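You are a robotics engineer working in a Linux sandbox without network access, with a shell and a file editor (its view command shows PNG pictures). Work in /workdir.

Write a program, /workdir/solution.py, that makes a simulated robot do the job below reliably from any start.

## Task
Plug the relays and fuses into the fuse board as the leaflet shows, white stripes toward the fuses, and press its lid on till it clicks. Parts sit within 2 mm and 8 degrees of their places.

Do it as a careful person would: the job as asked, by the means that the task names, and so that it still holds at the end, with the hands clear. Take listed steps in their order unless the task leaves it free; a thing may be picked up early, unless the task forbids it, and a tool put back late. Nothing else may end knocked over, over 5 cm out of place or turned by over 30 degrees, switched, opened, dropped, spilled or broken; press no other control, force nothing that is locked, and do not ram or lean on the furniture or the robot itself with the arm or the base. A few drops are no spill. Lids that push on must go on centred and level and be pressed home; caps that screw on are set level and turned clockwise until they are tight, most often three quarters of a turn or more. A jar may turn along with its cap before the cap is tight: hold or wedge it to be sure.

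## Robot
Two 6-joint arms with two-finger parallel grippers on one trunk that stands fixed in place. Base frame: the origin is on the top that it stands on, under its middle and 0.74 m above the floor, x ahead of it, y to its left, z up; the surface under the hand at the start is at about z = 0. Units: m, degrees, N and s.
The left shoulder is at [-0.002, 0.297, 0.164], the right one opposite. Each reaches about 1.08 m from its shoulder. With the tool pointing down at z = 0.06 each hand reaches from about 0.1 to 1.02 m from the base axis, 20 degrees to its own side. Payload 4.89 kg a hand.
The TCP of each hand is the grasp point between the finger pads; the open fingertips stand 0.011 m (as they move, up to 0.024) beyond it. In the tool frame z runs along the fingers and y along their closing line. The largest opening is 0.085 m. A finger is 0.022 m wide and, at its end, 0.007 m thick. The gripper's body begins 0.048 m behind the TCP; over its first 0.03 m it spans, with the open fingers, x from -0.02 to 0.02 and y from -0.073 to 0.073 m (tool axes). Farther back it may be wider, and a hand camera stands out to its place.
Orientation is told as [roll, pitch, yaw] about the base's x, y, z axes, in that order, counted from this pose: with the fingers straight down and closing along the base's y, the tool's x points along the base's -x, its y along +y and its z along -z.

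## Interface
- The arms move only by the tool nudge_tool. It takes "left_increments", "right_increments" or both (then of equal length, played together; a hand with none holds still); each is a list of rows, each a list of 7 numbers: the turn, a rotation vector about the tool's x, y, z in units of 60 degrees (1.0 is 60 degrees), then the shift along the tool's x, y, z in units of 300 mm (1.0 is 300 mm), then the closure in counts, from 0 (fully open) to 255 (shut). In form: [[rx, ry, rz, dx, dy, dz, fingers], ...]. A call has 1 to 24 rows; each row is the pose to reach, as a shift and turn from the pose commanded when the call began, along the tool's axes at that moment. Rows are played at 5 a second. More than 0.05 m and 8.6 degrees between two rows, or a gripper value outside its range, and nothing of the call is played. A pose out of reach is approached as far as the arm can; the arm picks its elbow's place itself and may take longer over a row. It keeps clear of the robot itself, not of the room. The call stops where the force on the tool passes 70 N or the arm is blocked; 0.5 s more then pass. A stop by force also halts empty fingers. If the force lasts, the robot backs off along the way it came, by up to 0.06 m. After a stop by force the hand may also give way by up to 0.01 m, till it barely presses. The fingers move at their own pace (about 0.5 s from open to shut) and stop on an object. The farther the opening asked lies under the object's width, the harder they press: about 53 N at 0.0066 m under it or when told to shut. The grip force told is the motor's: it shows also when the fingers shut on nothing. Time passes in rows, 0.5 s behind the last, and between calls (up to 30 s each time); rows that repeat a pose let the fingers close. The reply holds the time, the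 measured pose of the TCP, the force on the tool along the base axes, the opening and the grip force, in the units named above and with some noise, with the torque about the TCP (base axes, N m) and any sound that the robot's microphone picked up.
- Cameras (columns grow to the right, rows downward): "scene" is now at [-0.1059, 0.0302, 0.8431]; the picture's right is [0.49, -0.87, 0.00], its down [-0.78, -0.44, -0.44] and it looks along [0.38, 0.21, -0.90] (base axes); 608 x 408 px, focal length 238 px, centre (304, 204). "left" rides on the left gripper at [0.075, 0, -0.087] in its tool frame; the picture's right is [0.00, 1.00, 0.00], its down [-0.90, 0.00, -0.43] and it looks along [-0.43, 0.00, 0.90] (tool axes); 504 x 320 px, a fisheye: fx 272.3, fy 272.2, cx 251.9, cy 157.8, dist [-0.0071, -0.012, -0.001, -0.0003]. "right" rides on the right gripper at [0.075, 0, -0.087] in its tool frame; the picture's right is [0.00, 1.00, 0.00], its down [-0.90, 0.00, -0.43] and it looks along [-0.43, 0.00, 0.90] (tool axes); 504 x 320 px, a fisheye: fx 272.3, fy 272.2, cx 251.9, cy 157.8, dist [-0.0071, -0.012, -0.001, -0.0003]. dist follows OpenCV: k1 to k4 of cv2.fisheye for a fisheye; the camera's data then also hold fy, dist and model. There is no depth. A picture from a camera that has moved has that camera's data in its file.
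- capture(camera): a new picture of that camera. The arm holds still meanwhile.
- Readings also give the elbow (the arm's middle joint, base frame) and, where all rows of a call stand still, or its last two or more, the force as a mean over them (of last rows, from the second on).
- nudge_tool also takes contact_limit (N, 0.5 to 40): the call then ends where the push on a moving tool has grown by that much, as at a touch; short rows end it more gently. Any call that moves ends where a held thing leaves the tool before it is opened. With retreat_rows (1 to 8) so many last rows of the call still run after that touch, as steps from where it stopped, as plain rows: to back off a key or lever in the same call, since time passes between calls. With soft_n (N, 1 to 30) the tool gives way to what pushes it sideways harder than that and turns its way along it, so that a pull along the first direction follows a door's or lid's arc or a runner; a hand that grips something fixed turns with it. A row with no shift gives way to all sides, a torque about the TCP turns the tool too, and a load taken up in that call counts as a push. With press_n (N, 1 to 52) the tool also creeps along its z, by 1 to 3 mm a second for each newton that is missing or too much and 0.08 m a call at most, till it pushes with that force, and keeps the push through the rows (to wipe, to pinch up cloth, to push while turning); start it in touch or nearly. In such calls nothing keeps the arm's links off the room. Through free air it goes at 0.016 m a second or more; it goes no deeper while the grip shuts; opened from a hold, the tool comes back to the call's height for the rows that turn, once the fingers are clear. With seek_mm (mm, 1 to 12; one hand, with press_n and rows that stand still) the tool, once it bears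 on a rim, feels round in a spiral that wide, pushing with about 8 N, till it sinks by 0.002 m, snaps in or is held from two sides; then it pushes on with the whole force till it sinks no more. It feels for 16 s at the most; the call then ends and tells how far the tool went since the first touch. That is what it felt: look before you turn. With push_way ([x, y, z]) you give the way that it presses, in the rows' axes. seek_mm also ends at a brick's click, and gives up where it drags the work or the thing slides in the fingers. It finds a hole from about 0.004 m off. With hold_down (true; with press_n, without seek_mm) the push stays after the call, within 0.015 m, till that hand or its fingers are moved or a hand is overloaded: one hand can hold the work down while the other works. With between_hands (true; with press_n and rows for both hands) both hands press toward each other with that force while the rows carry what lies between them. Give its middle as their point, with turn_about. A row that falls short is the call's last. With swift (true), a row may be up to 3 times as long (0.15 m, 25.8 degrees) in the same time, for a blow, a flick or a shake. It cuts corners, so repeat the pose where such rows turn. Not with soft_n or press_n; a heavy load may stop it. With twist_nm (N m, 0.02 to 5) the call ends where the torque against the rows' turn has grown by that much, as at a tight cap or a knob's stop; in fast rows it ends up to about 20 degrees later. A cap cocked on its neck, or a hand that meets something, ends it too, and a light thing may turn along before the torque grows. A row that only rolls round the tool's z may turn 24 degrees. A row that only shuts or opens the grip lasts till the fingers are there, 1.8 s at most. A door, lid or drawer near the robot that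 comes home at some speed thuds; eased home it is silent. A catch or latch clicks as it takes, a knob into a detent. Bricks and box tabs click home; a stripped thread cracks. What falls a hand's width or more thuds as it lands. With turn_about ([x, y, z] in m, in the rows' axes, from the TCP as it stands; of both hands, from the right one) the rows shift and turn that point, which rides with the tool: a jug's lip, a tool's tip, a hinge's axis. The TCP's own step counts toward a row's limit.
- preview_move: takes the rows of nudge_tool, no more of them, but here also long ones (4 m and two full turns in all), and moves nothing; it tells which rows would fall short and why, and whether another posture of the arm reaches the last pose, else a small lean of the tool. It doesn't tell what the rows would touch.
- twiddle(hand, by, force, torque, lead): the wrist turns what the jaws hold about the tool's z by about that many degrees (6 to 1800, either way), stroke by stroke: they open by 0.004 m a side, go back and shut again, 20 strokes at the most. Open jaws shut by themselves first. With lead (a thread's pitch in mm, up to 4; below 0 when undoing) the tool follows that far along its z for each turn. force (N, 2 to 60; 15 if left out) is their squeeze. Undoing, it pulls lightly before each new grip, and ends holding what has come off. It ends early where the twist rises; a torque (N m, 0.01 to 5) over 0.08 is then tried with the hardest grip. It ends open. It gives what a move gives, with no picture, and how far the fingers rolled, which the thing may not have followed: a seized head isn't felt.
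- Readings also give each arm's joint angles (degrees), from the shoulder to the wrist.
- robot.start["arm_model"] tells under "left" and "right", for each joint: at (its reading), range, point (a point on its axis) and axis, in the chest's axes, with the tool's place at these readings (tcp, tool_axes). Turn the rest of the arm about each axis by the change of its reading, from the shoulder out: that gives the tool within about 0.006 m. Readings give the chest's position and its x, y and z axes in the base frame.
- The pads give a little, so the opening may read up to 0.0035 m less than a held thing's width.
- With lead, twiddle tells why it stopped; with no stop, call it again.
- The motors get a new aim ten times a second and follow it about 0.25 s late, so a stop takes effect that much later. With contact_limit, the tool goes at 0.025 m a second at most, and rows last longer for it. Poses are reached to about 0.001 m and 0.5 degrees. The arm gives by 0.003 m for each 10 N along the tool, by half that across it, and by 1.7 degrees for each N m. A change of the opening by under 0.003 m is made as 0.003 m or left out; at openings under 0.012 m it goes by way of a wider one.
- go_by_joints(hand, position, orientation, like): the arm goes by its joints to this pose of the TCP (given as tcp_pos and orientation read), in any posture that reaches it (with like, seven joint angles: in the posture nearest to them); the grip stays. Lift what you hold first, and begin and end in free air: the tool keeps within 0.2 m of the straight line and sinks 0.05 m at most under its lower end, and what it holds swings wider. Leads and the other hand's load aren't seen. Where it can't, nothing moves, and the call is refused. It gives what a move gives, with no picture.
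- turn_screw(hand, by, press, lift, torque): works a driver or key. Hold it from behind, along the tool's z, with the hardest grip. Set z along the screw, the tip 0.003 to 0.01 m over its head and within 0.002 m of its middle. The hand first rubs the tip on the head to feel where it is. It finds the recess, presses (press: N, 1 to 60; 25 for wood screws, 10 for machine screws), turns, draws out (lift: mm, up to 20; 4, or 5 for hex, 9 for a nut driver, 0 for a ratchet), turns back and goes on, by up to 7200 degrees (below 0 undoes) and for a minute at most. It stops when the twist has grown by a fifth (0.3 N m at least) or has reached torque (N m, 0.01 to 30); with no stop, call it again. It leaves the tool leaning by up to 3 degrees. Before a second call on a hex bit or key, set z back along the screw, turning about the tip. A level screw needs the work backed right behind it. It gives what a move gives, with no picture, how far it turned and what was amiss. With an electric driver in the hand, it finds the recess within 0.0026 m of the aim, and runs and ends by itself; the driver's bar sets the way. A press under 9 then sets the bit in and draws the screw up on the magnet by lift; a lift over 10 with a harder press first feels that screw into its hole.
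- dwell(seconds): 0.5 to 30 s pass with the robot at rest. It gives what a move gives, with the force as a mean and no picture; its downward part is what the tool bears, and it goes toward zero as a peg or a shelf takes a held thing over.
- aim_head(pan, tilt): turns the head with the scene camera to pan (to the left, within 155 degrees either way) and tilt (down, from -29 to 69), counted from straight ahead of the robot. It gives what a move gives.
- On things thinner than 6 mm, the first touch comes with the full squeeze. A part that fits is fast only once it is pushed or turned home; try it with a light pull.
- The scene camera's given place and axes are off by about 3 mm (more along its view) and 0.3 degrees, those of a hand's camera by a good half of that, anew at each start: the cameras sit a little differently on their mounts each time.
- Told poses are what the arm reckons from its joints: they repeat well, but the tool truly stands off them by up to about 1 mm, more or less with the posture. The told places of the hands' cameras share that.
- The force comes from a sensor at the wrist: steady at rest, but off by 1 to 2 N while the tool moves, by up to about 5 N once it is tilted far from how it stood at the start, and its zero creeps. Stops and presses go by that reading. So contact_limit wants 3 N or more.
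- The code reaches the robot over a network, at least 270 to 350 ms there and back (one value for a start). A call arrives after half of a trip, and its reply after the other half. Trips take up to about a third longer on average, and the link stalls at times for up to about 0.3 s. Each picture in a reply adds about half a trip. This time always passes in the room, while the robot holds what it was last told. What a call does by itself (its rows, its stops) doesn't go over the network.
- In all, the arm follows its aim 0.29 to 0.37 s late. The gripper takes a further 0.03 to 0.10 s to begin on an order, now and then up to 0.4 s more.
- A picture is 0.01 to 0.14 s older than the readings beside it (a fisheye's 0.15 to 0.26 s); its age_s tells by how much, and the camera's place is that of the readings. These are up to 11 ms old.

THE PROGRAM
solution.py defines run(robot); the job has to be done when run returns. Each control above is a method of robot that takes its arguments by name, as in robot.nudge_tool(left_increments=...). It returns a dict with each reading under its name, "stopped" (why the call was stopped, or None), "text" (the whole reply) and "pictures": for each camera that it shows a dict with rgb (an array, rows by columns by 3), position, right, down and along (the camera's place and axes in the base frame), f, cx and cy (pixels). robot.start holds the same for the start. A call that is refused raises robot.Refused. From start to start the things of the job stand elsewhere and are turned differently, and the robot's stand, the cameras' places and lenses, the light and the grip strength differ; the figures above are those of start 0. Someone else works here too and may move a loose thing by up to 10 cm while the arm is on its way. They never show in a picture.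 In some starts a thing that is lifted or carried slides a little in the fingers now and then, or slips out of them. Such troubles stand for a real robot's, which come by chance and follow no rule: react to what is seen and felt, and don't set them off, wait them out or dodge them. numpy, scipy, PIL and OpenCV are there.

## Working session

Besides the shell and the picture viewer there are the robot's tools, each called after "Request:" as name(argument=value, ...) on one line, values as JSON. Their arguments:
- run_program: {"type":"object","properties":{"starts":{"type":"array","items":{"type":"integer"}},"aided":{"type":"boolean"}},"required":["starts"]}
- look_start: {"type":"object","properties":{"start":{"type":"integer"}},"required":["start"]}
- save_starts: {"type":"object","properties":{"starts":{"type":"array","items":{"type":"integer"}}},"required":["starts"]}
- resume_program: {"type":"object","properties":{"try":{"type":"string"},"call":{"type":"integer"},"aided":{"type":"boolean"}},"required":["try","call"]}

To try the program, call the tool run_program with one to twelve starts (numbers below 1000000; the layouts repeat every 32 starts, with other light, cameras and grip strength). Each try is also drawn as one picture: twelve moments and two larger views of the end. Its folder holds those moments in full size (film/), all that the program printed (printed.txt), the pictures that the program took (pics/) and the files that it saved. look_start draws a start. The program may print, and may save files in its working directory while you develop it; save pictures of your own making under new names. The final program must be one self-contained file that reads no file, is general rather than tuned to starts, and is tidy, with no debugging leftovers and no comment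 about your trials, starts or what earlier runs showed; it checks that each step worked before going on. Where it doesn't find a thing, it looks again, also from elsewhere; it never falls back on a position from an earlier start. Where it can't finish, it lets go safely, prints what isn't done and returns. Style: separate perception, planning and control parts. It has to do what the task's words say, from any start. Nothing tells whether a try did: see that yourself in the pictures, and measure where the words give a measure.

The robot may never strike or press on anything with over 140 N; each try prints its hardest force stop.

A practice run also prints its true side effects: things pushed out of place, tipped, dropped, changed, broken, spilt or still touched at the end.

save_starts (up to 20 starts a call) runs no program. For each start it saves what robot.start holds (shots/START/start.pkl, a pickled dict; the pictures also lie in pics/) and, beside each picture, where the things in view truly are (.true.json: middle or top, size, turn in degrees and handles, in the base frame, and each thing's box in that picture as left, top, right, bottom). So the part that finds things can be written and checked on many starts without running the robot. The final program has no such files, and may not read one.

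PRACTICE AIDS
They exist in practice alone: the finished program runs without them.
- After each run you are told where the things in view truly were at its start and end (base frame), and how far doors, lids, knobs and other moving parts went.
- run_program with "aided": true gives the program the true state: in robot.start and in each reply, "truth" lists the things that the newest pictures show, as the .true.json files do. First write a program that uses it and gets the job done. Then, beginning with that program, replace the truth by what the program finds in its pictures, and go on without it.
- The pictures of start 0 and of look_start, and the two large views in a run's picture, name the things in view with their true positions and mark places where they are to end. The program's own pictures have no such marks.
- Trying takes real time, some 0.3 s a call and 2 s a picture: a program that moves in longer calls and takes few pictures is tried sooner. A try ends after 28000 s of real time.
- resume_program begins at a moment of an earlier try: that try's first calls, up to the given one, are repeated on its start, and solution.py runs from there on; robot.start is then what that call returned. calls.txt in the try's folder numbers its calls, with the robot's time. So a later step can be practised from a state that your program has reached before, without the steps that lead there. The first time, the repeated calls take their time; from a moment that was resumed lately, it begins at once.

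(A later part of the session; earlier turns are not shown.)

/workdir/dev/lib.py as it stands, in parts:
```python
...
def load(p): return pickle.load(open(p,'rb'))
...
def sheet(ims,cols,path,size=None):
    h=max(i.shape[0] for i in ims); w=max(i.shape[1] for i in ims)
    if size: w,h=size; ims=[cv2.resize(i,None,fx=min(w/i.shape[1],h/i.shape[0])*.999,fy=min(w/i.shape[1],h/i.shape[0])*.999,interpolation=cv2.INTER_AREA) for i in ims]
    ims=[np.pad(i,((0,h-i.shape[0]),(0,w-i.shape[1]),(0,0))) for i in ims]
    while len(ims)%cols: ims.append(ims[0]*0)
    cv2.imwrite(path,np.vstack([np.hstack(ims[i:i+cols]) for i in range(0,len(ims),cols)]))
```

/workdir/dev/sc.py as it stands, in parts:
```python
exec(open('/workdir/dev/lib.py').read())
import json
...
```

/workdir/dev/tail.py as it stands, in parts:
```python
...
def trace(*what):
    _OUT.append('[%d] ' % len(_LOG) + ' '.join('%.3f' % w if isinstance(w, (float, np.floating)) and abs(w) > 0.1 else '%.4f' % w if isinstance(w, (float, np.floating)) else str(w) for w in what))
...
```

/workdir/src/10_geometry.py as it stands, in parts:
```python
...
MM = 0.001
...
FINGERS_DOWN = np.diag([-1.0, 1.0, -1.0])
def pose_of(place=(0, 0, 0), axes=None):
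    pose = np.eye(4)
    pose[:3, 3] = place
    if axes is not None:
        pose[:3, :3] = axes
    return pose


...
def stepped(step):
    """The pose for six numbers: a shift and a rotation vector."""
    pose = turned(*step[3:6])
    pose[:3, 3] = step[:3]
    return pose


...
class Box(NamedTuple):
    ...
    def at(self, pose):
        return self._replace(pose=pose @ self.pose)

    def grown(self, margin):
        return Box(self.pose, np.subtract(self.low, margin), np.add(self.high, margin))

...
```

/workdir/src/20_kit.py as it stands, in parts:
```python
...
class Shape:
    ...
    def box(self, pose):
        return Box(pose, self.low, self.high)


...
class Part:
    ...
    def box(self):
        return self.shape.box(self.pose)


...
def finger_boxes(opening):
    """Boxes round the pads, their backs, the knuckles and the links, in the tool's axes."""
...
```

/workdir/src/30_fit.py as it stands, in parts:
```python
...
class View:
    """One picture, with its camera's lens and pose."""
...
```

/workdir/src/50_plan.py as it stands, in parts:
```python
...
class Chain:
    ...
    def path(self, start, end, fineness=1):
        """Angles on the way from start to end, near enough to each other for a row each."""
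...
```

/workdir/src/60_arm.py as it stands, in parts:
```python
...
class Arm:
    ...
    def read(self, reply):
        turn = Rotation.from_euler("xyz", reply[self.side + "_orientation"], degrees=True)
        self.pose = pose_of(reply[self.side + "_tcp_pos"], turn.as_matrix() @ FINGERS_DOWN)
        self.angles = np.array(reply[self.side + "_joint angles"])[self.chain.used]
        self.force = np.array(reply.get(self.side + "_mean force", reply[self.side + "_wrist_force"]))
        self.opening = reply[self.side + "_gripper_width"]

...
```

```bash
cd /workdir && cat src/60_arm.py src/70_job.py dev/tail.py dev/lib.py
```

```text
# ----------------------------------------------------------------------------
# Control: one arm
# ----------------------------------------------------------------------------

WIDE_OPEN = 0.085
GIVE = 0.37 * MM
FOLDED = np.array([50.0, 0, 25, 25, 90, 50])
PARKED = np.array([90.0, 0, 25, 25, 90, 90])


class Trouble(Exception):
    """A step did not come out as it should."""


class Arm:
    """Moves one arm, and keeps what is known of it: its readings, its aim, its load and its camera."""

    def __init__(self, robot, side):
        self.robot, self.side = robot, side
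        self.chain = Chain(robot.start, side)
        self.base = self.chain.points[0]
        self.inward = 90 if side == "right" else -90
        self.read(robot.start)
        self.aim, self.closure = self.pose, 0.0
        self.load = None
        self.correction, self.board = np.eye(4), None

    def read(self, reply):
        turn = Rotation.from_euler("xyz", reply[self.side + "_orientation"], degrees=True)
        self.pose = pose_of(reply[self.side + "_tcp_pos"], turn.as_matrix() @ FINGERS_DOWN)
        self.angles = np.array(reply[self.side + "_joint angles"])[self.chain.used]
        self.force = np.array(reply.get(self.side + "_mean force", reply[self.side + "_wrist_force"]))
        self.opening = reply[self.side + "_gripper_width"]

    def rows(self, poses):
        steps = [step_between(self.aim, pose) for pose in poses]
        return {self.side + "_increments": [[*map(float, np.r_[step[3:] / 60, step[:3] / 0.3]), self.closure]
                                            for step in steps]}

    def play(self, poses, **options):
        """Plays one call's rows and gives the reply."""
        reply = self.robot.nudge_tool(**self.rows(poses), **options)
        self.read(reply)
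        self.aim = self.pose if reply["stopped"] or "press_n" in options else poses[-1]
        return reply

    def follow(self, poses, **options):
        """Goes along the poses through free air and comes to rest."""
        poses = poses + poses[-1:] * 2
        for first in range(0, len(poses), 24):
            stopped = self.play(poses[first:first + 24], **options)["stopped"]
            distance, angle = gap_between(self.aim, self.pose)
            if stopped or distance > 0.006 or angle > 2:
                self.aim = self.pose
                raise Trouble(f"the {self.side} arm did not get there: {stopped or 'it fell short'}")
        self.aim = self.aim @ stepped(0.3 * step_between(self.aim, self.pose))

    def slide(self, goal, pace=0.045, **options):
        """Goes straight to the goal, by at most `pace` a row."""
        count = max(rows_between(self.aim, goal), math.ceil(gap_between(self.aim, goal)[0] / pace))
        self.follow(straight(self.aim, goal, count), **options)

    def rise(self, height, pace=0.045):
        self.slide(shifted(z=height) @ self.aim, pace)

    def settle(self, goal, **options):
        """Goes to the goal and takes out what is left of the miss across."""
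        self.slide(goal, **options)
        for _ in range(3):
            miss = goal[:3, 3] - self.pose[:3, 3]
            trace("settle", miss * 1e3)
            if np.linalg.norm(miss[:2]) < 0.4 * MM:
                break
            self.play([shifted(*0.7 * miss[:2]) @ self.aim] * 3)

    def swing(self, *stops):
        """Goes through these joint angles."""
        stops = [self.chain.solve(self.aim, self.angles), *stops]
        self.follow([self.chain.links(angles)[0] for a, b in zip(stops, stops[1:]) for angles in self.chain.path(a, b)])

    def reaches(self, poses):
        """Whether the robot expects to get along these poses without meeting itself."""
        some = poses[::-1][::math.ceil(len(poses) / 24)][::-1]
        try:
            return "every row is in reach" in self.robot.preview_move(**self.rows(some))["text"]
        except self.robot.Refused:
            return False

    def set_opening(self, opening):
        closure = float(np.clip(255 * (1 - opening / WIDE_OPEN), 0, 255))
        if closure != self.closure:
            self.closure = closure
            self.play([self.aim] * 3)

    def look(self):
        """A picture from the hand's camera, in which the fingers screen what is behind them."""
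        picture = self.robot.capture(camera=self.side)["pictures"][self.side]
        return View(picture, self.correction, [box.grown(MM).at(self.pose) for box in finger_boxes(self.opening)])

    def stow(self):
        """From its start pose, folds the arm away over the things on the bench."""
        self.rise(max(0, 0.42 - self.aim[2, 3]))
        self.swing(np.r_[self.angles[0], FOLDED[1:5], self.angles[0]], PARKED)

    def push(self, goal, force):
        """Bears down toward the goal so as to press with this force once there. Gives the reply."""
        below = shifted(z=-force * GIVE) @ goal
        return self.play(straight(self.aim, below, math.ceil(gap_between(self.aim, below)[0] / 0.002 + 1e-6)) + [below] * 2)

    def ease(self):
        """Takes the push off."""
        self.play([shifted(z=self.pose[2, 3] - self.aim[2, 3]) @ self.aim] * 3)


# ----------------------------------------------------------------------------
# The job
# ----------------------------------------------------------------------------

MAST_FOOT = Box(np.eye(4), np.array([-0.05, -0.03, 0]), np.array([0.08, 0.03, 0.115]))


class Job:
    def __init__(self, robot):
        self.robot = robot
        self.arms = {side: Arm(robot, side) for side in ("left", "right")}
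        self.arm = None
        self.layout = None
        self.loose = []
        self.seated = {}
        self.lid = None

    # -- What stands where

    def survey(self):
        """Parks the arm and finds the large things with the scene camera."""
        self.park()
        board = None if self.layout is None else self.layout.board
        view = View(self.robot.capture(camera="scene")["pictures"]["scene"])
        self.layout = find_layout(view, board)
        self.lid = Part(LID, "lid", self.layout.lid)

    def parts(self):
        return self.loose + list(self.seated.values())

    def obstacles(self, but=None):
        layout = self.layout
        slope = LEAFLET_FACE[3] - LEAFLET_FACE[0]
        face = layout.leaflet @ shifted(LEAFLET_FACE[0, 0]) @ turned(y=np.degrees(np.arctan2(slope[0], slope[2])))
        boxes = [MAST_FOOT, BOARD.box(layout.board), Box(shifted(y=layout.wall), (-2, -1, -1), (2, 0.005, 2)),
                 Box(face, (0, -0.21, 0), (0.1, 0.21, np.linalg.norm(slope))).grown(0.015)]
        boxes += [block.shape.box(pose) for block, pose in layout.blocks.items()]
        boxes += [part.box().grown(MM) for part in self.parts() if part is not but]
        if self.lid is not but:
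            boxes += [self.lid.box().grown(0.004), HANDLE.box(self.lid.pose @ shifted(z=LID.height)).grown(0.006)]
        return boxes

    # -- Getting about

    def route(self, goal, opening, then=(), but=None):
        """A clear path for the working arm to the goal, from which it also reaches `then`; or None."""
        arm = self.arm
        hand = hand_points(opening, arm.load)
        hub = self.layout.board[:3, 3] + [0.02, 0, 0]
        for path in routes(arm.chain, arm.aim, goal, hand, self.obstacles(but), hub):
            if arm.reaches(path + list(then)):
                return path
        return None

    def travel(self, goal, but=None):
        path = self.route(goal, self.arm.opening, but=but)
        if path is None:
            raise Trouble("no clear way for the arm")
        self.arm.follow(path)

    def park(self):
        if self.arm is not None:
            self.travel(self.arm.chain.links(READY)[0])
            self.arm.swing(FOLDED, PARKED)
            self.arm = None

    def use(self, side):
        """Brings this arm out, and at its first use measures the board with it."""
        if self.arm is not self.arms[side]:
            self.park()
            self.arm = self.arms[side]
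            self.arm.swing(FOLDED, READY)
        if self.arm.board is None:
            self.measure_board()

    def look_from(self, poses):
        """A picture from the first of these poses that the arm can get to, or None."""
        for pose in poses:
            path = self.route(pose, self.arm.opening)
            if path is not None:
                self.arm.follow(path)
                return self.arm.look()
        return None

    def look_around(self, point, stations):
        """Pictures of a point from stations, each a turn from the arm's inward yaw and a distance."""
        self.arm.set_opening(WIDE_OPEN)
        views = [self.look_from(views_of(point, self.arm.inward + turn + np.array([0, 20, -20]), distance))
                 for turn, distance in stations]
        views = [view for view in views if view is not None]
        if not views:
            raise Trouble("the arm can't get to where it would look from")
        return views

    def measure_board(self):
        arm = self.arm
        views = self.look_around(self.layout.board[:3, 3] + BOARD.height * UP,
                                 [(-2 * arm.inward, 0.08), (-arm.inward, 0.08), (0, 0.1), (0, 0.05)])
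        top, correction, support = calibrate([view.behind(part.box().grown(MM) for part in self.seated.values())
                                              for view in views], self.layout.board)
        if support < 0.5:
            raise Trouble("the board's slots don't show where they should")
        arm.board, arm.correction = top, correction
        self.layout.board = top @ shifted(z=-BOARD.height)

    def side_for(self, pose):
        """Each arm works across the middle: on its own side it would have to fold up too far."""
        return "right" if pose[1, 3] > 0 else "left"

    # -- Finding a part

    def read_block(self, block):
        pose = self.layout.blocks[block]
        self.use(self.side_for(pose))
        views = self.look_around(pose[:3, 3] + block.shape.height * UP, [(-25, 0.12), (25, 0.1)])
        found = read_block(views, block, pose)
        if found is None:
            raise Trouble("the block is no longer where it was")
        self.layout.blocks[block], parts = found
        self.loose = [part for part in self.loose if part.shape not in {s.shape for s in block.sockets}] + parts
        trace("parts", [(p.colour, round(p.shape.length * 1e3), p.pose[:2, 3].round(3), round(yaw_of(p.pose))) for p in parts])

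    def find(self, block, socket):
        def matches():
            return [part for part in self.loose if (part.shape, part.colour) == (socket.shape, socket.colour)]
        if not matches():
            self.read_block(block)
        if not matches():
            raise Trouble("it is not in its block")
        return matches()[0]

    # -- Handling

    def pick(self, part, seat):
        """Takes a standing part in a way that also lets the arm set it down on the seat."""
        arm = self.arm
        grip = HANDLE if part.shape == LID else part.shape
        opening, above = grip.length + 0.012, shifted(z=grip.height + 0.006)
        obstacles = self.obstacles(but=part)
        for hold in holds_on(part, arm.base):
            ends = [(part.pose @ hold, opening), (seat @ hold, grip.length + 0.008)]
            if all(is_clear(arm.chain, arm.chain.solve(pose), hand_points(width), obstacles) for pose, width in ends):
                path = self.route(above @ part.pose @ hold, max(opening, arm.opening), [part.pose @ hold])
                if path is not None:
                    break
        else:
            raise Trouble("no way to grip it")
        trace("hold", part.colour, tilt_of(hold @ pose_of(axes=FINGERS_DOWN)), yaw_of(hold @ pose_of(axes=FINGERS_DOWN)))
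        arm.set_opening(opening)
        arm.follow(path)
        others = [other.box().grown(MM) for other in self.parts() if other is not part]
        if part.shape == LID:
            pose = measure([arm.look()], part, level_spread(0.008, 3), (16, 8, 4, 2, 1.5))
        else:
            pose = measure([arm.look().behind(others)], part, level_spread(0.002, 2))
        if pose is None:
            raise Trouble("it is no longer where it was")
        part.pose = pose
        if gap_between(arm.aim, above @ pose @ hold)[0] > 0.002:
            arm.slide(above @ pose @ hold)
        arm.settle(pose @ hold, contact_limit=6)
        gripped = arm.pose
        arm.set_opening(0)
        trace("width", arm.opening)
        if abs(arm.opening - grip.length) > 0.002:
            raise Trouble("the fingers did not close on it")
        miss = step_between(inverse(hold), inverse(gripped) @ pose)
        arm.load = replace(part, pose=inverse(hold) @ stepped(miss * [0, 1, 1, 1, 0, 0]))
        if part in self.loose:
            self.loose.remove(part)
        self.feel_load()
        arm.rise(part.shape.pins + 0.006, pace=0.005)

    def feel_load(self):
        """Looks at how the part lies in the fingers."""
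        arm = self.arm
        pose = measure([arm.look()], replace(arm.load, pose=arm.pose @ arm.load.pose), [0.01 * MM, 2 * MM, 2 * MM, 3, 0.01, 0.01])

    def plug(self, seat):
        """Pushes the held part home on the seat and lets go of it."""
        arm, shape = self.arm, self.arm.load.shape
        depth = -LID_SEAT if shape == LID else shape.pins
        clear = depth + (0.035 if shape == LID else 0.012)
        self.travel(shifted(z=clear) @ seat @ inverse(arm.load.pose), but=self.lid if shape == LID else None)
        self.feel_load()
        goal = seat @ inverse(arm.load.pose)
        arm.settle(shifted(z=depth + 0.002) @ goal, pace=0.008)
        for force in (-(depth - 0.0045) / GIVE, 8, 18, 28, 38, 48, 56):
            reply = arm.push(goal, force)
            trace("push", round(force), (arm.pose[:3, 3] - goal[:3, 3]) * 1e3, arm.force, "snap" in reply["text"], reply["stopped"])
            if "snap" in reply["text"] or arm.force[2] > 50:
                break
        arm.ease()
        part, arm.load = replace(arm.load, pose=seat), None
        arm.set_opening((HANDLE if shape == LID else shape).length + 0.008)
        arm.rise(0.03, pace=0.01)
        measure([arm.look().behind(other.box().grown(MM) for other in self.parts())], part, [MM, MM, MM, 1, 1, 1])
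        return part

    def fill(self, block, socket):
        part = self.find(block, socket)
        self.use(self.side_for(part.pose))
        seat = self.arm.board @ shifted(socket.x, socket.y)
        if not part.shape.keyed and part.pose[:3, 0] @ seat[:3, 0] < 0:
            part.pose = part.pose @ turned(z=180)
        self.pick(part, seat)
        self.seated[socket] = self.plug(seat)

    def close_lid(self):
        self.survey()
        self.use(self.side_for(self.lid.pose))
        seat = self.arm.board @ shifted(z=LID_SEAT)
        self.pick(self.lid, seat)
        self.lid = self.plug(seat)

    def run(self):
        self.robot.aim_head(pan=0, tilt=69)
        for arm in self.arms.values():
            arm.stow()
        for block in (RELAY_BLOCK, FUSE_BLOCK):
            self.survey()
            for socket in block.sockets:
                trace("socket", socket.name)
                self.fill(block, socket)
        self.close_lid()
        self.park()


def run(robot):
    Job(robot).run()


# ---- development harness
import pickle, time, traceback
np.set_printoptions(precision=2, suppress=True, linewidth=200)
_LOG = []
_OUT = []
def trace(*what):
    _OUT.append('[%d] ' % len(_LOG) + ' '.join('%.3f' % w if isinstance(w, (float, np.floating)) and abs(w) > 0.1 else '%.4f' % w if isinstance(w, (float, np.floating)) else str(w) for w in what))
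class _Recorder:
    def __init__(self, robot):
        self.robot, self.start, self.Refused = robot, robot.start, robot.Refused
    def __getattr__(self, name):
        def call(**kw):
            try:
                reply = getattr(self.robot, name)(**kw)
            except self.Refused as e:
                _LOG.append((name, kw, str(e))); trace('REFUSED', name, str(e)[:200]); raise
            kept = dict(reply)
            if kept.get('pictures'):
                kept['pictures'] = {c: dict(p, rgb=cv2.imencode('.png', p['rgb'])[1]) for c, p in kept['pictures'].items()}
            _LOG.append((name, kw, kept))
            tail = reply['text'].split('head pan')[-1].split('\n')[1:] if 'head pan' in reply['text'] else []
            if reply['stopped'] or (tail and tail != ['heard: snap']): trace('REPLY', name, reply['stopped'], tail)
            return reply
        return call
_run = run
def run(robot):
    began = time.time()
    try:
        _run(_Recorder(robot))
    except Exception:
        _OUT.append(traceback.format_exc()); print(traceback.format_exc()[-300:])
    finally:
        pickle.dump((robot.start, _LOG), open('log.pkl', 'wb'))
        open('trace.txt', 'w').write('\n'.join(_OUT) + '\nreal %.0f s\n' % (time.time() - began))
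import glob,pickle,sys,os
_src=''.join(open(f).read() for f in sorted(glob.glob('/workdir/src/*.py')))
exec(compile(_src,'all','exec'))
np.set_printoptions(precision=3,suppress=True,linewidth=170)
def load(p): return pickle.load(open(p,'rb'))
def pic(p):
    d=load(p if p.endswith('.pkl') else p+'.pkl'); return list(d['pictures'].values())[0]
def draw(view,edges,pose,sc=4,box=None,gain=1.3):
    e=edges.where(view.in_sight(carry(pose,edges.point))); px=view.pixels(carry(pose,e.point))
    if box is None:
        lo=np.maximum(px.min(0).astype(int)-15,0); hi=px.max(0).astype(int)+15
    else: lo,hi=np.array(box[:2]),np.array(box[2:])
    im=(255*(view.rgb[lo[1]:hi[1],lo[0]:hi[0],::-1]/255)**(1/gain)).astype(np.uint8)
    im=cv2.resize(im,None,fx=sc,fy=sc,interpolation=cv2.INTER_CUBIC)
    for p in ((px-lo+0.5)*sc-0.5): cv2.circle(im,(int(round(p[0]*16)),int(round(p[1]*16))),14,(255,0,255),-1,cv2.LINE_AA,4)
    return im[::-1,::-1].copy() if view.bend is not None else im
def sheet(ims,cols,path,size=None):
    h=max(i.shape[0] for i in ims); w=max(i.shape[1] for i in ims)
    if size: w,h=size; ims=[cv2.resize(i,None,fx=min(w/i.shape[1],h/i.shape[0])*.999,fy=min(w/i.shape[1],h/i.shape[0])*.999,interpolation=cv2.INTER_AREA) for i in ims]
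    ims=[np.pad(i,((0,h-i.shape[0]),(0,w-i.shape[1]),(0,0))) for i in ims]
    while len(ims)%cols: ims.append(ims[0]*0)
    cv2.imwrite(path,np.vstack([np.hstack(ims[i:i+cols]) for i in range(0,len(ims),cols)]))
```

Request:
run_program(starts=[0])

```text
start 0: the program ran to its end; ended at 605 s after 343 calls; force stops 0; side effects: none; picture: runs/015_start0/film.png
truly, at the start (base frame, m): large blue fuse middle [0.055, -0.226, 0.022], turned -101.0 degrees; large yellow fuse middle [0.121, -0.2, 0.022], turned -101.0 degrees; large red fuse middle [0.069, -0.151, 0.022], turned -101.0 degrees; large orange fuse middle [0.062, -0.189, 0.022], turned -101.0 degrees; black relay middle [0.007, 0.144, 0.026], turned -112.0 degrees; grey relay middle [0.085, 0.178, 0.026], turned -112.0 degrees; green relay middle [0.03, 0.2, 0.026], turned -112.0 degrees; black relay middle [0.063, 0.122, 0.026], turned -112.0 degrees; clear lid middle [0.227, 0.295, 0.032], turned -69.0 degrees; fuse board leaflet middle [0.484, -0.039, 0.133], turned -84.0 degrees
truly, at the end (base frame, m): large blue fuse middle [0.157, 0.072, 0.045], turned -90.0 degrees; large yellow fuse middle [0.157, 0.049, 0.045], turned -90.0 degrees; large red fuse middle [0.157, 0.026, 0.046], turned -90.0 degrees; large green fuse middle [0.157, 0.003, 0.045], turned -90.0 degrees; large orange fuse middle [0.157, -0.02, 0.044], turned -90.0 degrees; small yellow fuse middle [0.157, -0.041, 0.043], turned -90.0 degrees; small red fuse middle [0.157, -0.06, 0.043], turned -90.0 degrees; small blue fuse middle [0.157, -0.079, 0.043], turned -90.0 degrees; black relay middle [0.207, 0.066, 0.048], turned -90.0 degrees; grey relay middle [0.207, 0.022, 0.048], turned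 -90.0 degrees; green relay middle [0.207, -0.022, 0.048], turned -90.0 degrees; black relay middle [0.207, -0.066, 0.048], turned -90.0 degrees; clear lid middle [0.18, 0.0, 0.064], turned -90.0 degrees
```

```bash
cd /workdir && cat runs/015_start0/trace.txt | cut -c1-200; cat runs/015_start0/printed.txt | head
```

```text
[6] sweep 0.870
[6] sweep 0.828
[6] sweep 0.745
[6] sweep 0.798
[6] sweep 0.959
[6] socket START relay
[19] calibrate [ 2.45 -0.24 -0.    0.2   0.05  0.08 -1.58  0.08 -0.77 -0.14  0.35  0.21] 0.970
[25] block [0.05 0.16] -21.686 0.777
[25] scores [[0.42 0.17 0.01 0.42]
 [0.03 0.   0.32 0.03]
 [0.48 0.21 0.01 0.48]
 [0.18 0.5  0.   0.18]]
[25] parts [('black', 28, array([0.01, 0.14]), -22), ('green', 28, array([0.03, 0.2 ]), -22), ('black', 28, array([0.06, 0.12]), -22), ('grey', 28, array([0.09, 0.18]), -22)]
[31] hold black 8.000 90.000
[34] measure black [ 0.07  0.08 -0.   -0.    0.    0.01] 0.957 133 0.528
[35] settle [-0.12  0.01 -0.23]
[36] width 0.0281
[37] measure black [-0.   -0.55  0.2  -1.17 -0.   -0.  ] 0.869 93 0.575
[41] measure black [-0.    0.27  0.46 -0.33 -0.   -0.  ] 0.804 78 0.348
[42] settle [-0.31 -0.17  0.42]
[43] push -18 [ 0.31 -0.33  8.38] [-0.05 -2.26  7.01] False None
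[44] push 8 [ 0.41 -0.23  4.88] [-2.02 -5.88 23.38] False None
[45] push 18 [0.41 0.07 1.98] [-2.55 -7.32 28.91] False None
[46] push 28 [ 0.11 -0.13 -0.12] [-0.73 -7.72 30.34] True None
[50] measure black [ 0.05  0.08 -0.12 -0.42  0.12 -0.02] 0.863 120 0.189
[50] socket FAN relay
[51] hold grey 0.0000 90.000
[54] measure grey [-0.26  0.02  0.   -0.   -0.    0.03] 0.878 122 0.347
[55] settle [-0.36  0.35 -0.03]
[56] settle [-0.36  0.35 -0.03]
[57] settle [ 0.74 -0.75  0.07]
[59] width 0.0281
[60] measure grey [-0.   -0.25  0.47 -0.48 -0.   -0.  ] 0.917 100 0.141
[64] measure grey [-0.   -1.75  2.28 -1.27 -0.   -0.  ] 0.651 71 0.0285
[65] settle [ 0.18  0.16 -0.34]
[66] push -18 [ 0.52 -0.06  8.64] [ 1.66 -1.53  5.06] False None
[67] push 8 [0.32 0.04 5.64] [-0.25 -4.77 21.22] False None
[68] push 18 [ 0.52 -0.06  2.24] [-0.7  -5.59 25.77] False None
[69] push 28 [ 0.32 -0.06  0.14] [-0.87 -6.17 27.07] True None
[73] measure grey [ 0.14  0.08  0.47 -0.28 -0.25  0.12] 0.755 105 0.314
[73] socket PUMP relay
[74] hold green 0.0000 90.000
[77] measure green [-0.08  0.25  0.   -0.   -0.   -0.01] 0.835 116 0.387
[78] settle [ 0.34 -0.24 -0.73]
[79] settle [ 0.34 -0.24 -0.83]
[80] settle [ 0.24 -0.24 -0.83]
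[81] width 0.0281
[82] measure green [ 0.   -0.35  1.05  1.96  0.   -0.  ] 0.872 95 0.341
[86] measure green [-0.   -1.24  1.3  -0.99 -0.   -0.  ] 0.596 65 0.228
[87] settle [0.37 0.36 0.11]
[88] settle [0.37 0.36 0.01]
[89] settle [0.37 0.36 0.01]
[91] push -18 [ 0.33 -0.06  8.69] [1.04 0.31 4.71] False None
[92] push 8 [0.43 0.24 5.39] [-1.04 -2.36 20.78] False None
[93] push 18 [0.33 0.24 1.69] [-1.71 -5.67 23.93] False None
[94] push 28 [0.53 0.24 0.09] [-1.91 -6.84 27.1 ] True None
[98] measure green [ 0.19  0.3   0.22 -0.43  0.04  0.22] 0.921 128 0.261
[98] socket HORN relay
[99] hold black 0.0000 90.000
[102] measure black [-0.13  0.43 -0.    0.   -0.    0.05] 0.964 134 0.562
[103] settle [-0.06  0.22 -0.03]
[104] width 0.0281
[105] measure black [-0.   -0.86  0.38 -0.8  -0.    0.  ] 0.817 89 0.557
[109] measure black [-0.   -1.1   0.54 -0.74 -0.   -0.  ] 0.642 70 0.321
[110] settle [ 0.06 -0.06  0.25]
[111] push -18 [0.34 0.46 8.95] [ 1.37 -0.86  5.24] False None
[112] push 8 [0.44 0.36 5.05] [-1.86 -5.39 22.79] False None
[113] push 18 [0.44 0.46 4.95] [-3.3  -6.85 31.31] False None
[114] push 28 [0.44 0.66 0.25] [-2.69 -5.99 29.67] True None
[118] measure black [ 0.12  0.84 -0.1  -0.19  0.33  0.07] 0.842 117 0.165
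[122] sweep 0.827
[122] sweep 0.850
[122] sweep 0.795
[122] sweep 0.957
[122] socket large 40 A fuse
[135] calibrate [ 2.86  0.71  0.   -0.08 -0.03  0.05 -0.38 -0.52  0.08 -0.11  0.13  0.07] 0.970
[141] block [ 0.09 -0.21] -10.783 0.951
[141] scores [[0.04 0.   0.14 0.   0.   0.   0.39 0.  ]
 [0.   0.   0.   0.   0.25 0.09 0.   0.  ]
 [0.65 0.   0.01 0.   0.   0.   0.01 0.  ]
 [0.   0.   0.21 0.   0.   0.   0.06 0.  ]
 [0.   0.48 0.   0.   0.   0.   0.   0.  ]
 [0.01 0.   0.   0.37 0.   0.   0.   0.71]
 [0.   0.   0.   0.65 0.   0.   0.   0.46]
 [0.   0.   0.   0.   0.08 0.33 0.   0.  ]]
[141] parts [('red', 19, array([ 0.05, -0.26]), -11), ('blue', 29, array([ 0.06, -0.23]), -11), ('orange', 29, array([ 0.06, -0.19]), -11), ('red', 29, array([ 0.07, -0.15]), -11), ('green', 29, array
[142] hold orange 0.0000 -90.000
[145] measure orange [-0.32 -0.74 -0.   -0.   -0.   -0.07] 0.735 61 0.348
[146] settle [ 0.23 -0.56 -0.72]
[147] settle [ 0.33  0.34 -0.52]
[148] settle [ 0.23  0.34 -0.62]
[150] width 0.0292
[151] measure orange [-0.   -0.29 -0.34 -0.   -0.   -0.  ] 0.627 32 0.118
[155] measure orange [-0.   -0.06 -0.6   0.06 -0.   -0.  ] 0.941 48 0.301
[156] settle [-0.22  0.04  0.49]
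[157] push -22 [ 0.12 -0.54  9.81] [0.13 1.07 4.35] False None
[158] push 8 [ 0.32 -0.74  4.41] [-1.63  4.64 19.57] False None
[159] push 18 [ 0.22 -0.64  0.11] [-2.81  5.62 18.4 ] True None
[163] measure orange [ 0.64 -0.2   0.2   0.29  0.12 -0.01] 0.699 58 0.320
[163] socket large 30 A fuse
[164] hold green 0.0000 -90.000
[167] measure green [-0.03 -0.49 -0.   -0.   -0.    0.04] 0.518 43 0.527
[168] settle [-0.12  0.25  0.28]
[169] width 0.0292
[170] measure green [-0.   -0.11 -0.54 -0.62 -0.   -0.  ] 0.843 43 0.366
[174] measure green [-0.   -0.1  -0.58 -0.39  0.    0.  ] 0.824 42 0.317
[175] settle [-0.86  0.49  0.13]
[176] settle [-0.16 -0.31  0.73]
[177] push -22 [ 0.26 -0.49  9.67] [-1.62  0.95  3.69] False None
[178] push 8 [ 0.16 -0.39  0.47] [-1.51  3.82 11.95] True None
[182] measure green [ 0.42 -0.36  0.11 -0.09  0.21  0.07] 0.783 65 0.367
[182] socket large 50 A fuse
[183] hold red 0.0000 -90.000
[186] measure red [-0.35 -0.5  -0.    0.   -0.   -0.09] 0.578 48 0.279
[187] settle [ 0.06 -0.09  0.18]
[188] width 0.0292
[189] measure red [-0.   -0.06 -0.47 -0.92 -0.   -0.  ] 0.784 40 0.156
[193] measure red [-0.   -0.26 -0.36 -0.51  0.    0.  ] 0.784 40 0.209
[194] settle [-0.19 -0.11 -0.11]
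[195] push -22 [-0.11 -0.59 10.41] [-2.3   0.3   3.57] False None
[196] push 8 [-0.01 -0.49  1.61] [-2.22  3.16 11.37] True None
[200] measure red [ 0.14 -0.59  0.36  0.02  0.08 -0.04] 0.819 68 0.226
[200] socket large 20 A fuse
[201] hold yellow 0.0000 -90.000
[204] measure yellow [-0.48 -0.15 -0.    0.    0.    0.04] 0.675 56 0.468
[205] settle [-0.88  0.13 -0.22]
[206] settle [ 0.32  0.03 -0.22]
[207] width 0.0292
[208] measure yellow [-0.   -0.61 -0.34 -0.54 -0.   -0.  ] 0.941 48 0.275
[212] measure yellow [-0.   -0.21 -0.23 -0.04 -0.   -0.  ] 1.000 51 0.394
[213] settle [0.08 0.03 0.34]
[214] push -22 [-0.08 -0.13 10.06] [-0.94  1.15  4.02] False None
[215] push 8 [ 0.12 -0.33  4.16] [-3.99  3.4  20.32] False None
[216] push 18 [ 0.02 -0.23  0.16] [-3.94  2.51 16.98] True None
[220] measure yellow [ 0.18 -0.28  0.08  0.18  0.08 -0.02] 0.759 63 0.470
[220] socket large 60 A fuse
[221] hold blue 0.0000 -90.000
[224] measure blue [-0.1  -0.69 -0.    0.    0.    0.09] 0.675 56 0.339
[225] settle [ 0.25 -0.28  0.08]
[226] width 0.0292
[227] measure blue [-0.    0.06 -0.61  0.42 -0.   -0.  ] 0.706 36 0.211
[231] measure blue [-0.    0.04 -0.29 -0.39 -0.   -0.  ] 0.784 40 0.356
[232] settle [-0.15  0.55 -0.82]
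[233] settle [-0.15  0.55 -0.82]
[234] settle [-0.25 -0.65 -0.82]
[236] push -22 [ 0.05 -0.45 10.22] [-2.53  1.53  4.48] False None
[237] push 8 [-0.05 -0.85  4.12] [-3.29  4.25 19.03] False None
[238] push 18 [-0.05 -0.65 -0.28] [-3.11  4.62 17.51] True None
[242] measure blue [ 0.12 -0.33 -0.16 -0.29  0.13  0.02] 0.916 76 0.358
[242] socket small 15 A fuse
[243] hold blue 0.0000 -90.000
[246] measure blue [-0.38 -0.52 -0.   -0.    0.    0.17] 0.653 32 0.182
[247] settle [-0.34 -0.33 -0.04]
[248] settle [-0.34 -0.33 -0.04]
[249] settle [0.46 0.57 0.16]
[251] width 0.0192
[252] measure blue [-0.    0.02 -0.15 -0.23 -0.   -0.  ] 0.727 24 0.0827
[256] measure blue [-0.   -0.33 -0.46 -1.3  -0.   -0.  ] 0.939 31 0.173
[257] settle [-0.   -0.11 -0.14]
[258] push -5 [ 0.   -0.39  5.44] [-1.59  2.47  8.52] False None
[259] push 8 [ 0.3  -0.69  3.14] [-2.34  3.63 16.21] False None
[260] push 18 [ 0.1  -0.49  0.14] [-3.15  5.41 18.11] True None
[264] measure blue [ 0.59 -0.35  0.26  0.04  0.13  0.02] 0.735 36 0.238
[264] socket small 10 A fuse
[265] hold red 0.0000 -90.000
[268] measure red [-0.   -0.42 -0.   -0.    0.    0.12] 0.694 34 0.265
[269] settle [ 0.18 -0.36  0.16]
[270] settle [0.38 0.44 0.06]
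[271] settle [-0.62 -0.46 -0.04]
[273] width 0.0192
[274] measure red [ 0.   -0.01  0.02  0.41 -0.   -0.  ] 0.758 25 0.105
[278] measure red [-0.   -0.04 -0.06  0.19 -0.   -0.  ] 0.848 28 0.115
[279] settle [-0.75 -0.18  0.5 ]
[280] settle [ 0.65 -0.08  0.5 ]
[281] settle [-0.65  0.42  0.5 ]
[283] push -5 [-0.35 -0.72  5.2 ] [-1.53  2.12  7.85] False None
[284] push 8 [-0.35 -0.72  3.2 ] [-2.37  3.97 14.43] False None
[285] push 18 [ 0.15 -0.42  0.  ] [-2.23  3.96 18.  ] True None
[289] measure red [ 0.49 -0.4   0.29  0.01  0.1   0.02] 0.816 40 0.102
[289] socket small 20 A fuse
[290] hold yellow 0.0000 -90.000
[293] measure yellow [-0.07 -0.35 -0.   -0.   -0.   -0.06] 0.755 37 0.477
[294] settle [-0.52 -0.08  0.06]
[295] settle [ 0.58 -0.18 -0.14]
[296] settle [-0.52  0.12  0.16]
[298] width 0.0192
[299] measure yellow [-0.   -0.04  0.   -0.48  0.    0.  ] 0.939 31 0.183
[303] measure yellow [ 0.   -0.19  0.19 -0.46 -0.   -0.  ] 1.000 33 0.193
[304] settle [0.11 0.13 0.04]
[305] push -5 [ 0.19 -0.43  5.46] [-1.58  2.4   8.78] False None
[306] push 8 [ 0.39 -0.33  4.16] [-3.51  4.79 18.58] False None
[307] push 18 [ 0.39 -0.53  0.06] [-3.64  5.9  18.33] True None
[311] measure yellow [ 0.29 -0.27  0.1  -0.19  0.04 -0.06] 0.796 39 0.181
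[315] sweep 0.850
[315] sweep 0.851
[315] sweep 0.801
[315] sweep 0.948
[317] hold lid 0.0000 90.000
[320] measure lid [ 1.86 -5.11  0.    0.   -0.   -0.53] 0.896 146 1
[322] settle [-0.51  0.09 -0.1 ]
[323] settle [-0.51  0.09 -0.2 ]
[324] settle [ 0.59  0.09 -0.1 ]
[326] width 0.0100
[327] measure lid [-0.    0.53 -0.36  0.39 -0.   -0.  ] 0.589 56 1
[331] measure lid [-0.   -0.05 -0.24  0.25 -0.   -0.  ] 0.604 58 1
[332] settle [ 0.15 -0.13  0.21]
[333] push -9 [-0.35 -0.07  3.39] [-1.17  0.05 -1.2 ] False None
[334] push 8 [-0.15  0.33  1.09] [-3.28 -1.83  9.77] False None
[335] push 18 [-0.15  0.43  0.89] [-3.9  -4.42 18.38] False None
[336] push 28 [-0.45 -0.17  0.29] [-9.23 -6.6  27.03] True None
[340] measure lid [-0.83 -0.38  0.46 -0.4  -0.42 -0.11] 0.726 127 1
real 1655 s
```

View /workdir/runs/015_start0/film.png

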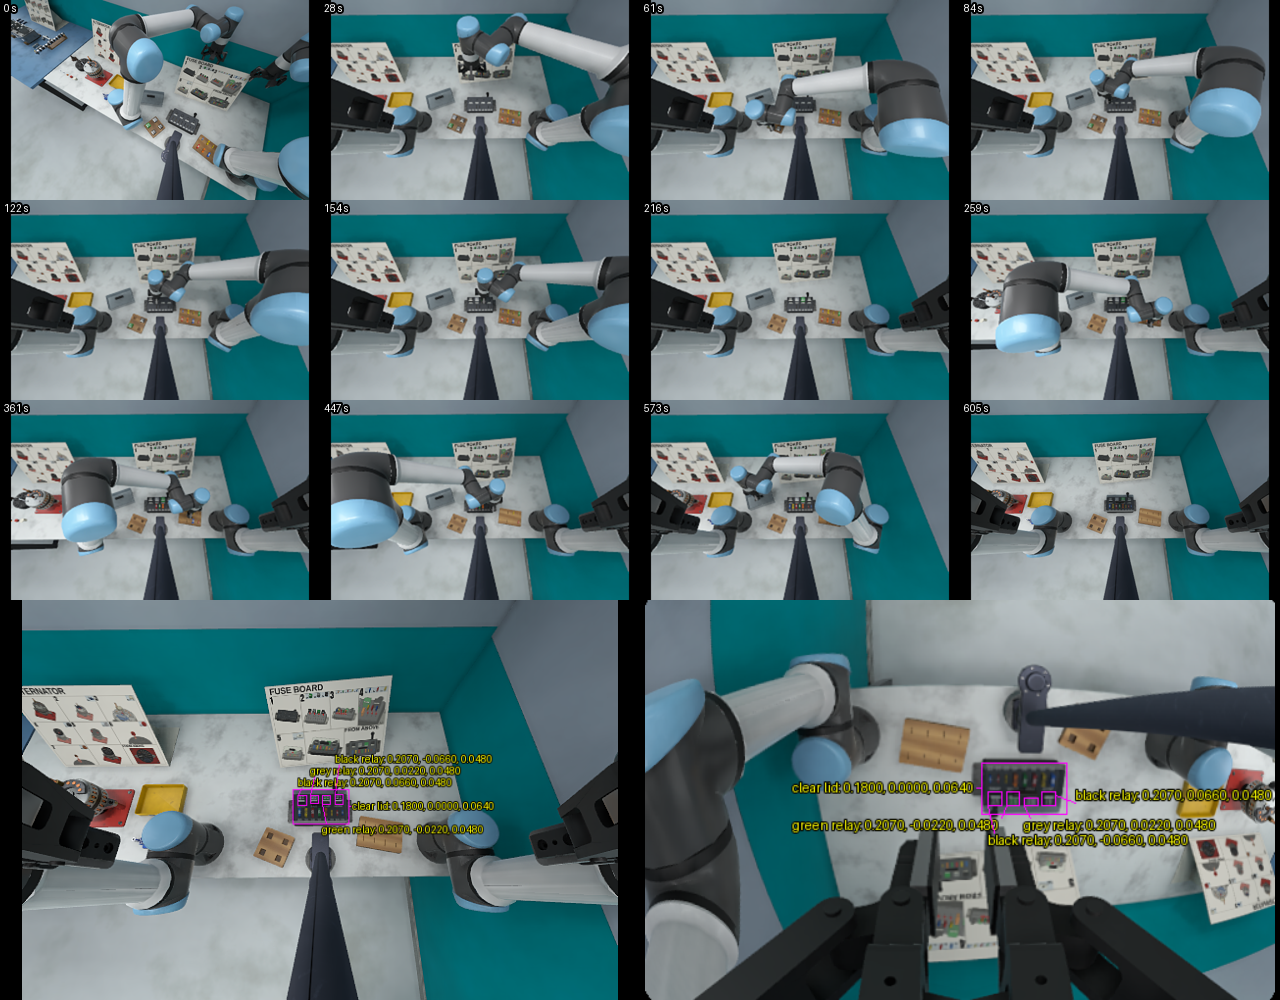

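```bash
cd /workdir && ls runs/015_start0/pics | head -8; ls runs/015_start0/pics | wc -l; sed -n 1,70p runs/015_start0/calls.txt | cut -c1-110; python - <<'E'
import os,glob
fs=sorted(glob.glob('runs/015_start0/pics/*.png'))
print([int(os.path.getmtime(f)-os.path.getmtime(fs[0])) for f in fs])
E
```

```text
000_left.json
000_left.png
000_right.json
000_right.png
000_scene.json
000_scene.png
008_scene.json
008_scene.png
140
1 1.6 s aim_head
2 3.7 s nudge_tool
3 9.0 s nudge_tool
4 11.1 s nudge_tool
5 17.0 s nudge_tool
6 17.3 s capture
7 27.6 s nudge_tool
8 28.2 s preview_move
9 32.3 s nudge_tool
10 32.7 s capture
11 33.5 s preview_move
12 37.7 s nudge_tool
13 38.0 s capture
14 38.7 s preview_move
15 42.9 s nudge_tool
16 43.2 s capture
17 43.8 s preview_move
18 45.5 s nudge_tool
19 45.8 s capture
20 47.6 s preview_move
21 50.4 s nudge_tool
22 50.9 s capture
23 51.6 s preview_move
24 54.5 s nudge_tool
25 54.9 s capture
26 56.0 s preview_move
27 56.7 s preview_move
28 57.4 s preview_move
29 57.9 s preview_move
30 58.5 s preview_move
31 59.2 s preview_move
32 61.2 s nudge_tool
33 64.0 s nudge_tool
34 64.4 s capture
35 67.3 s nudge_tool
36 69.2 s nudge_tool
37 69.5 s capture
38 71.9 s nudge_tool
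39 72.4 s preview_move
40 75.6 s nudge_tool
41 75.9 s capture
42 78.0 s nudge_tool
43 80.2 s nudge_tool
44 82.5 s nudge_tool
45 84.3 s nudge_tool
46 86.0 s nudge_tool
47 87.6 s nudge_tool
48 89.4 s nudge_tool
49 91.6 s nudge_tool
50 91.9 s capture
51 92.7 s preview_move
52 94.2 s nudge_tool
53 96.8 s nudge_tool
54 97.1 s capture
55 100.0 s nudge_tool
56 101.6 s nudge_tool
57 103.2 s nudge_tool
58 104.7 s nudge_tool
59 106.5 s nudge_tool
60 106.9 s capture
61 109.3 s nudge_tool
62 109.8 s preview_move
63 113.0 s nudge_tool
64 113.3 s capture
65 115.3 s nudge_tool
66 117.5 s nudge_tool
67 119.9 s nudge_tool
68 121.7 s nudge_tool
69 123.5 s nudge_tool
70 125.1 s nudge_tool
[0, 0, 0, 0, 0, 0, 0, 0, 0, 0, 0, 0, 0, 0, 0, 0, 0, 0, 0, 0, 0, 0, 0, 0, 0, 0, 0, 0, 0, 0, 0, 0, 0, 0, 0, 0, 0, 0, 0, 0, 0, 0, 0, 0, 0, 0, 0, 0, 0, 0, 0, 0, 0, 0, 0, 0, 0, 0, 0, 0, 0, 0, 0, 0, 0, 0, 0, 0, 0, 0]
```

```bash
cd /workdir && cat > dev/rp.py <<'E'
exec(open('/workdir/dev/lib.py').read())
class Run:
    def __init__(s,name):
        s.dir=sorted(glob.glob('/workdir/runs/'+name+'*'))[0]; s.start,s.log=load(s.dir+'/log.pkl')
        s.trace=open(s.dir+'/trace.txt').read().split('\n')
        s.corr={}
        for l in s.trace:
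            if ' calibrate [' in l:
                i=int(l[1:l.index(']')]); v=np.array(l.split('calibrate [')[1].split(']')[0].split(),float)
                side=[k['camera'] for n,k,r in s.log[:i] if n=='capture'][-1]
                s.corr[side]=stepped(v[6:]*[MM,MM,MM,1,1,1])
    def caps(s): return [i for i,(n,k,r) in enumerate(s.log) if n=='capture']
    def state(s,i,side):
        r=[r for n,k,r in s.log[:i+1] if isinstance(r,dict) and side+'_tcp_pos' in r]; r=r[-1] if r else s.start
        return pose_of(r[side+'_tcp_pos'],Rotation.from_euler('xyz',r[side+'_orientation'],degrees=True).as_matrix()@FINGERS_DOWN),r[side+'_gripper_width']
    def view(s,i):
        n,k,r=s.log[i]; c=k['camera']; p=dict(r['pictures'][c]); p['rgb']=cv2.imdecode(p['rgb'],1)
        if c=='scene': return View(p)
        pose,op=s.state(i,c); v=View(p,s.corr.get(c,np.eye(4)),[b.grown(MM).at(pose) for b in finger_boxes(op)]); v.tool=pose; v.opening=op; return v
def crop(v,box,sc=2,gain=1.3):
    im=(255*(v.rgb[box[1]:box[3],box[0]:box[2],::-1]/255)**(1/gain)).astype(np.uint8)
    return cv2.resize(im,None,fx=sc,fy=sc,interpolation=cv2.INTER_CUBIC)[::-1,::-1].copy()
E
python - <<'E'
exec(open('/workdir/dev/rp.py').read())
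r=Run('015')
ims=[crop(r.view(i-1),(172,60,332,260),2) for i in (37,41,60,64,151,155,252,256,327,331)]
sheet(ims,5,'tmp/a.png')
print(r.log[45][2]['text'])
E
```

```text
time: 86.0
left_tcp_pos: [-0.0741, 0.1552, 0.7015]
left_orientation: [0.0, 0.0, 0.0]
left_wrist_force: [0.7, 0.3, -0.8]
left_mean force: [0.49, 0.17, -0.61]
left_torque: [-0.02, 0.08, 0.01]
left_gripper_width: 0.0851
left_finger_force: 0.1
left_joint angles: [90.0, -0.3, 0.0, 25.5, 25.2, 90.0, 89.9]
left_elbow: [0.0529, 0.4222, 0.5889]
right_tcp_pos: [0.2069, 0.0677, 0.0735]
right_orientation: [-0.1, 8.0, 89.8]
right_wrist_force: [-0.4, -7.9, 30.0]
right_mean force: [-0.73, -7.72, 30.34]
right_torque: [-0.25, 0.16, 0.01]
right_gripper_width: 0.0281
right_finger_force: 52.9
right_joint angles: [60.0, 16.5, 0.0, 112.4, 122.0, 94.1, -29.6]
right_elbow: [0.114, -0.3121, 0.572]
right joints allow a turn about the tool's z of: [200.0, -140.0]
chest position: [0.0, 0.0001, 0.1638]
chest axes: [[1.0, 0.0, 0.0002], [0.0, 1.0, 0.0001], [-0.0002, -0.0001, 1.0]]
head pan, tilt: [-0.1, 68.7]
heard: snap
```

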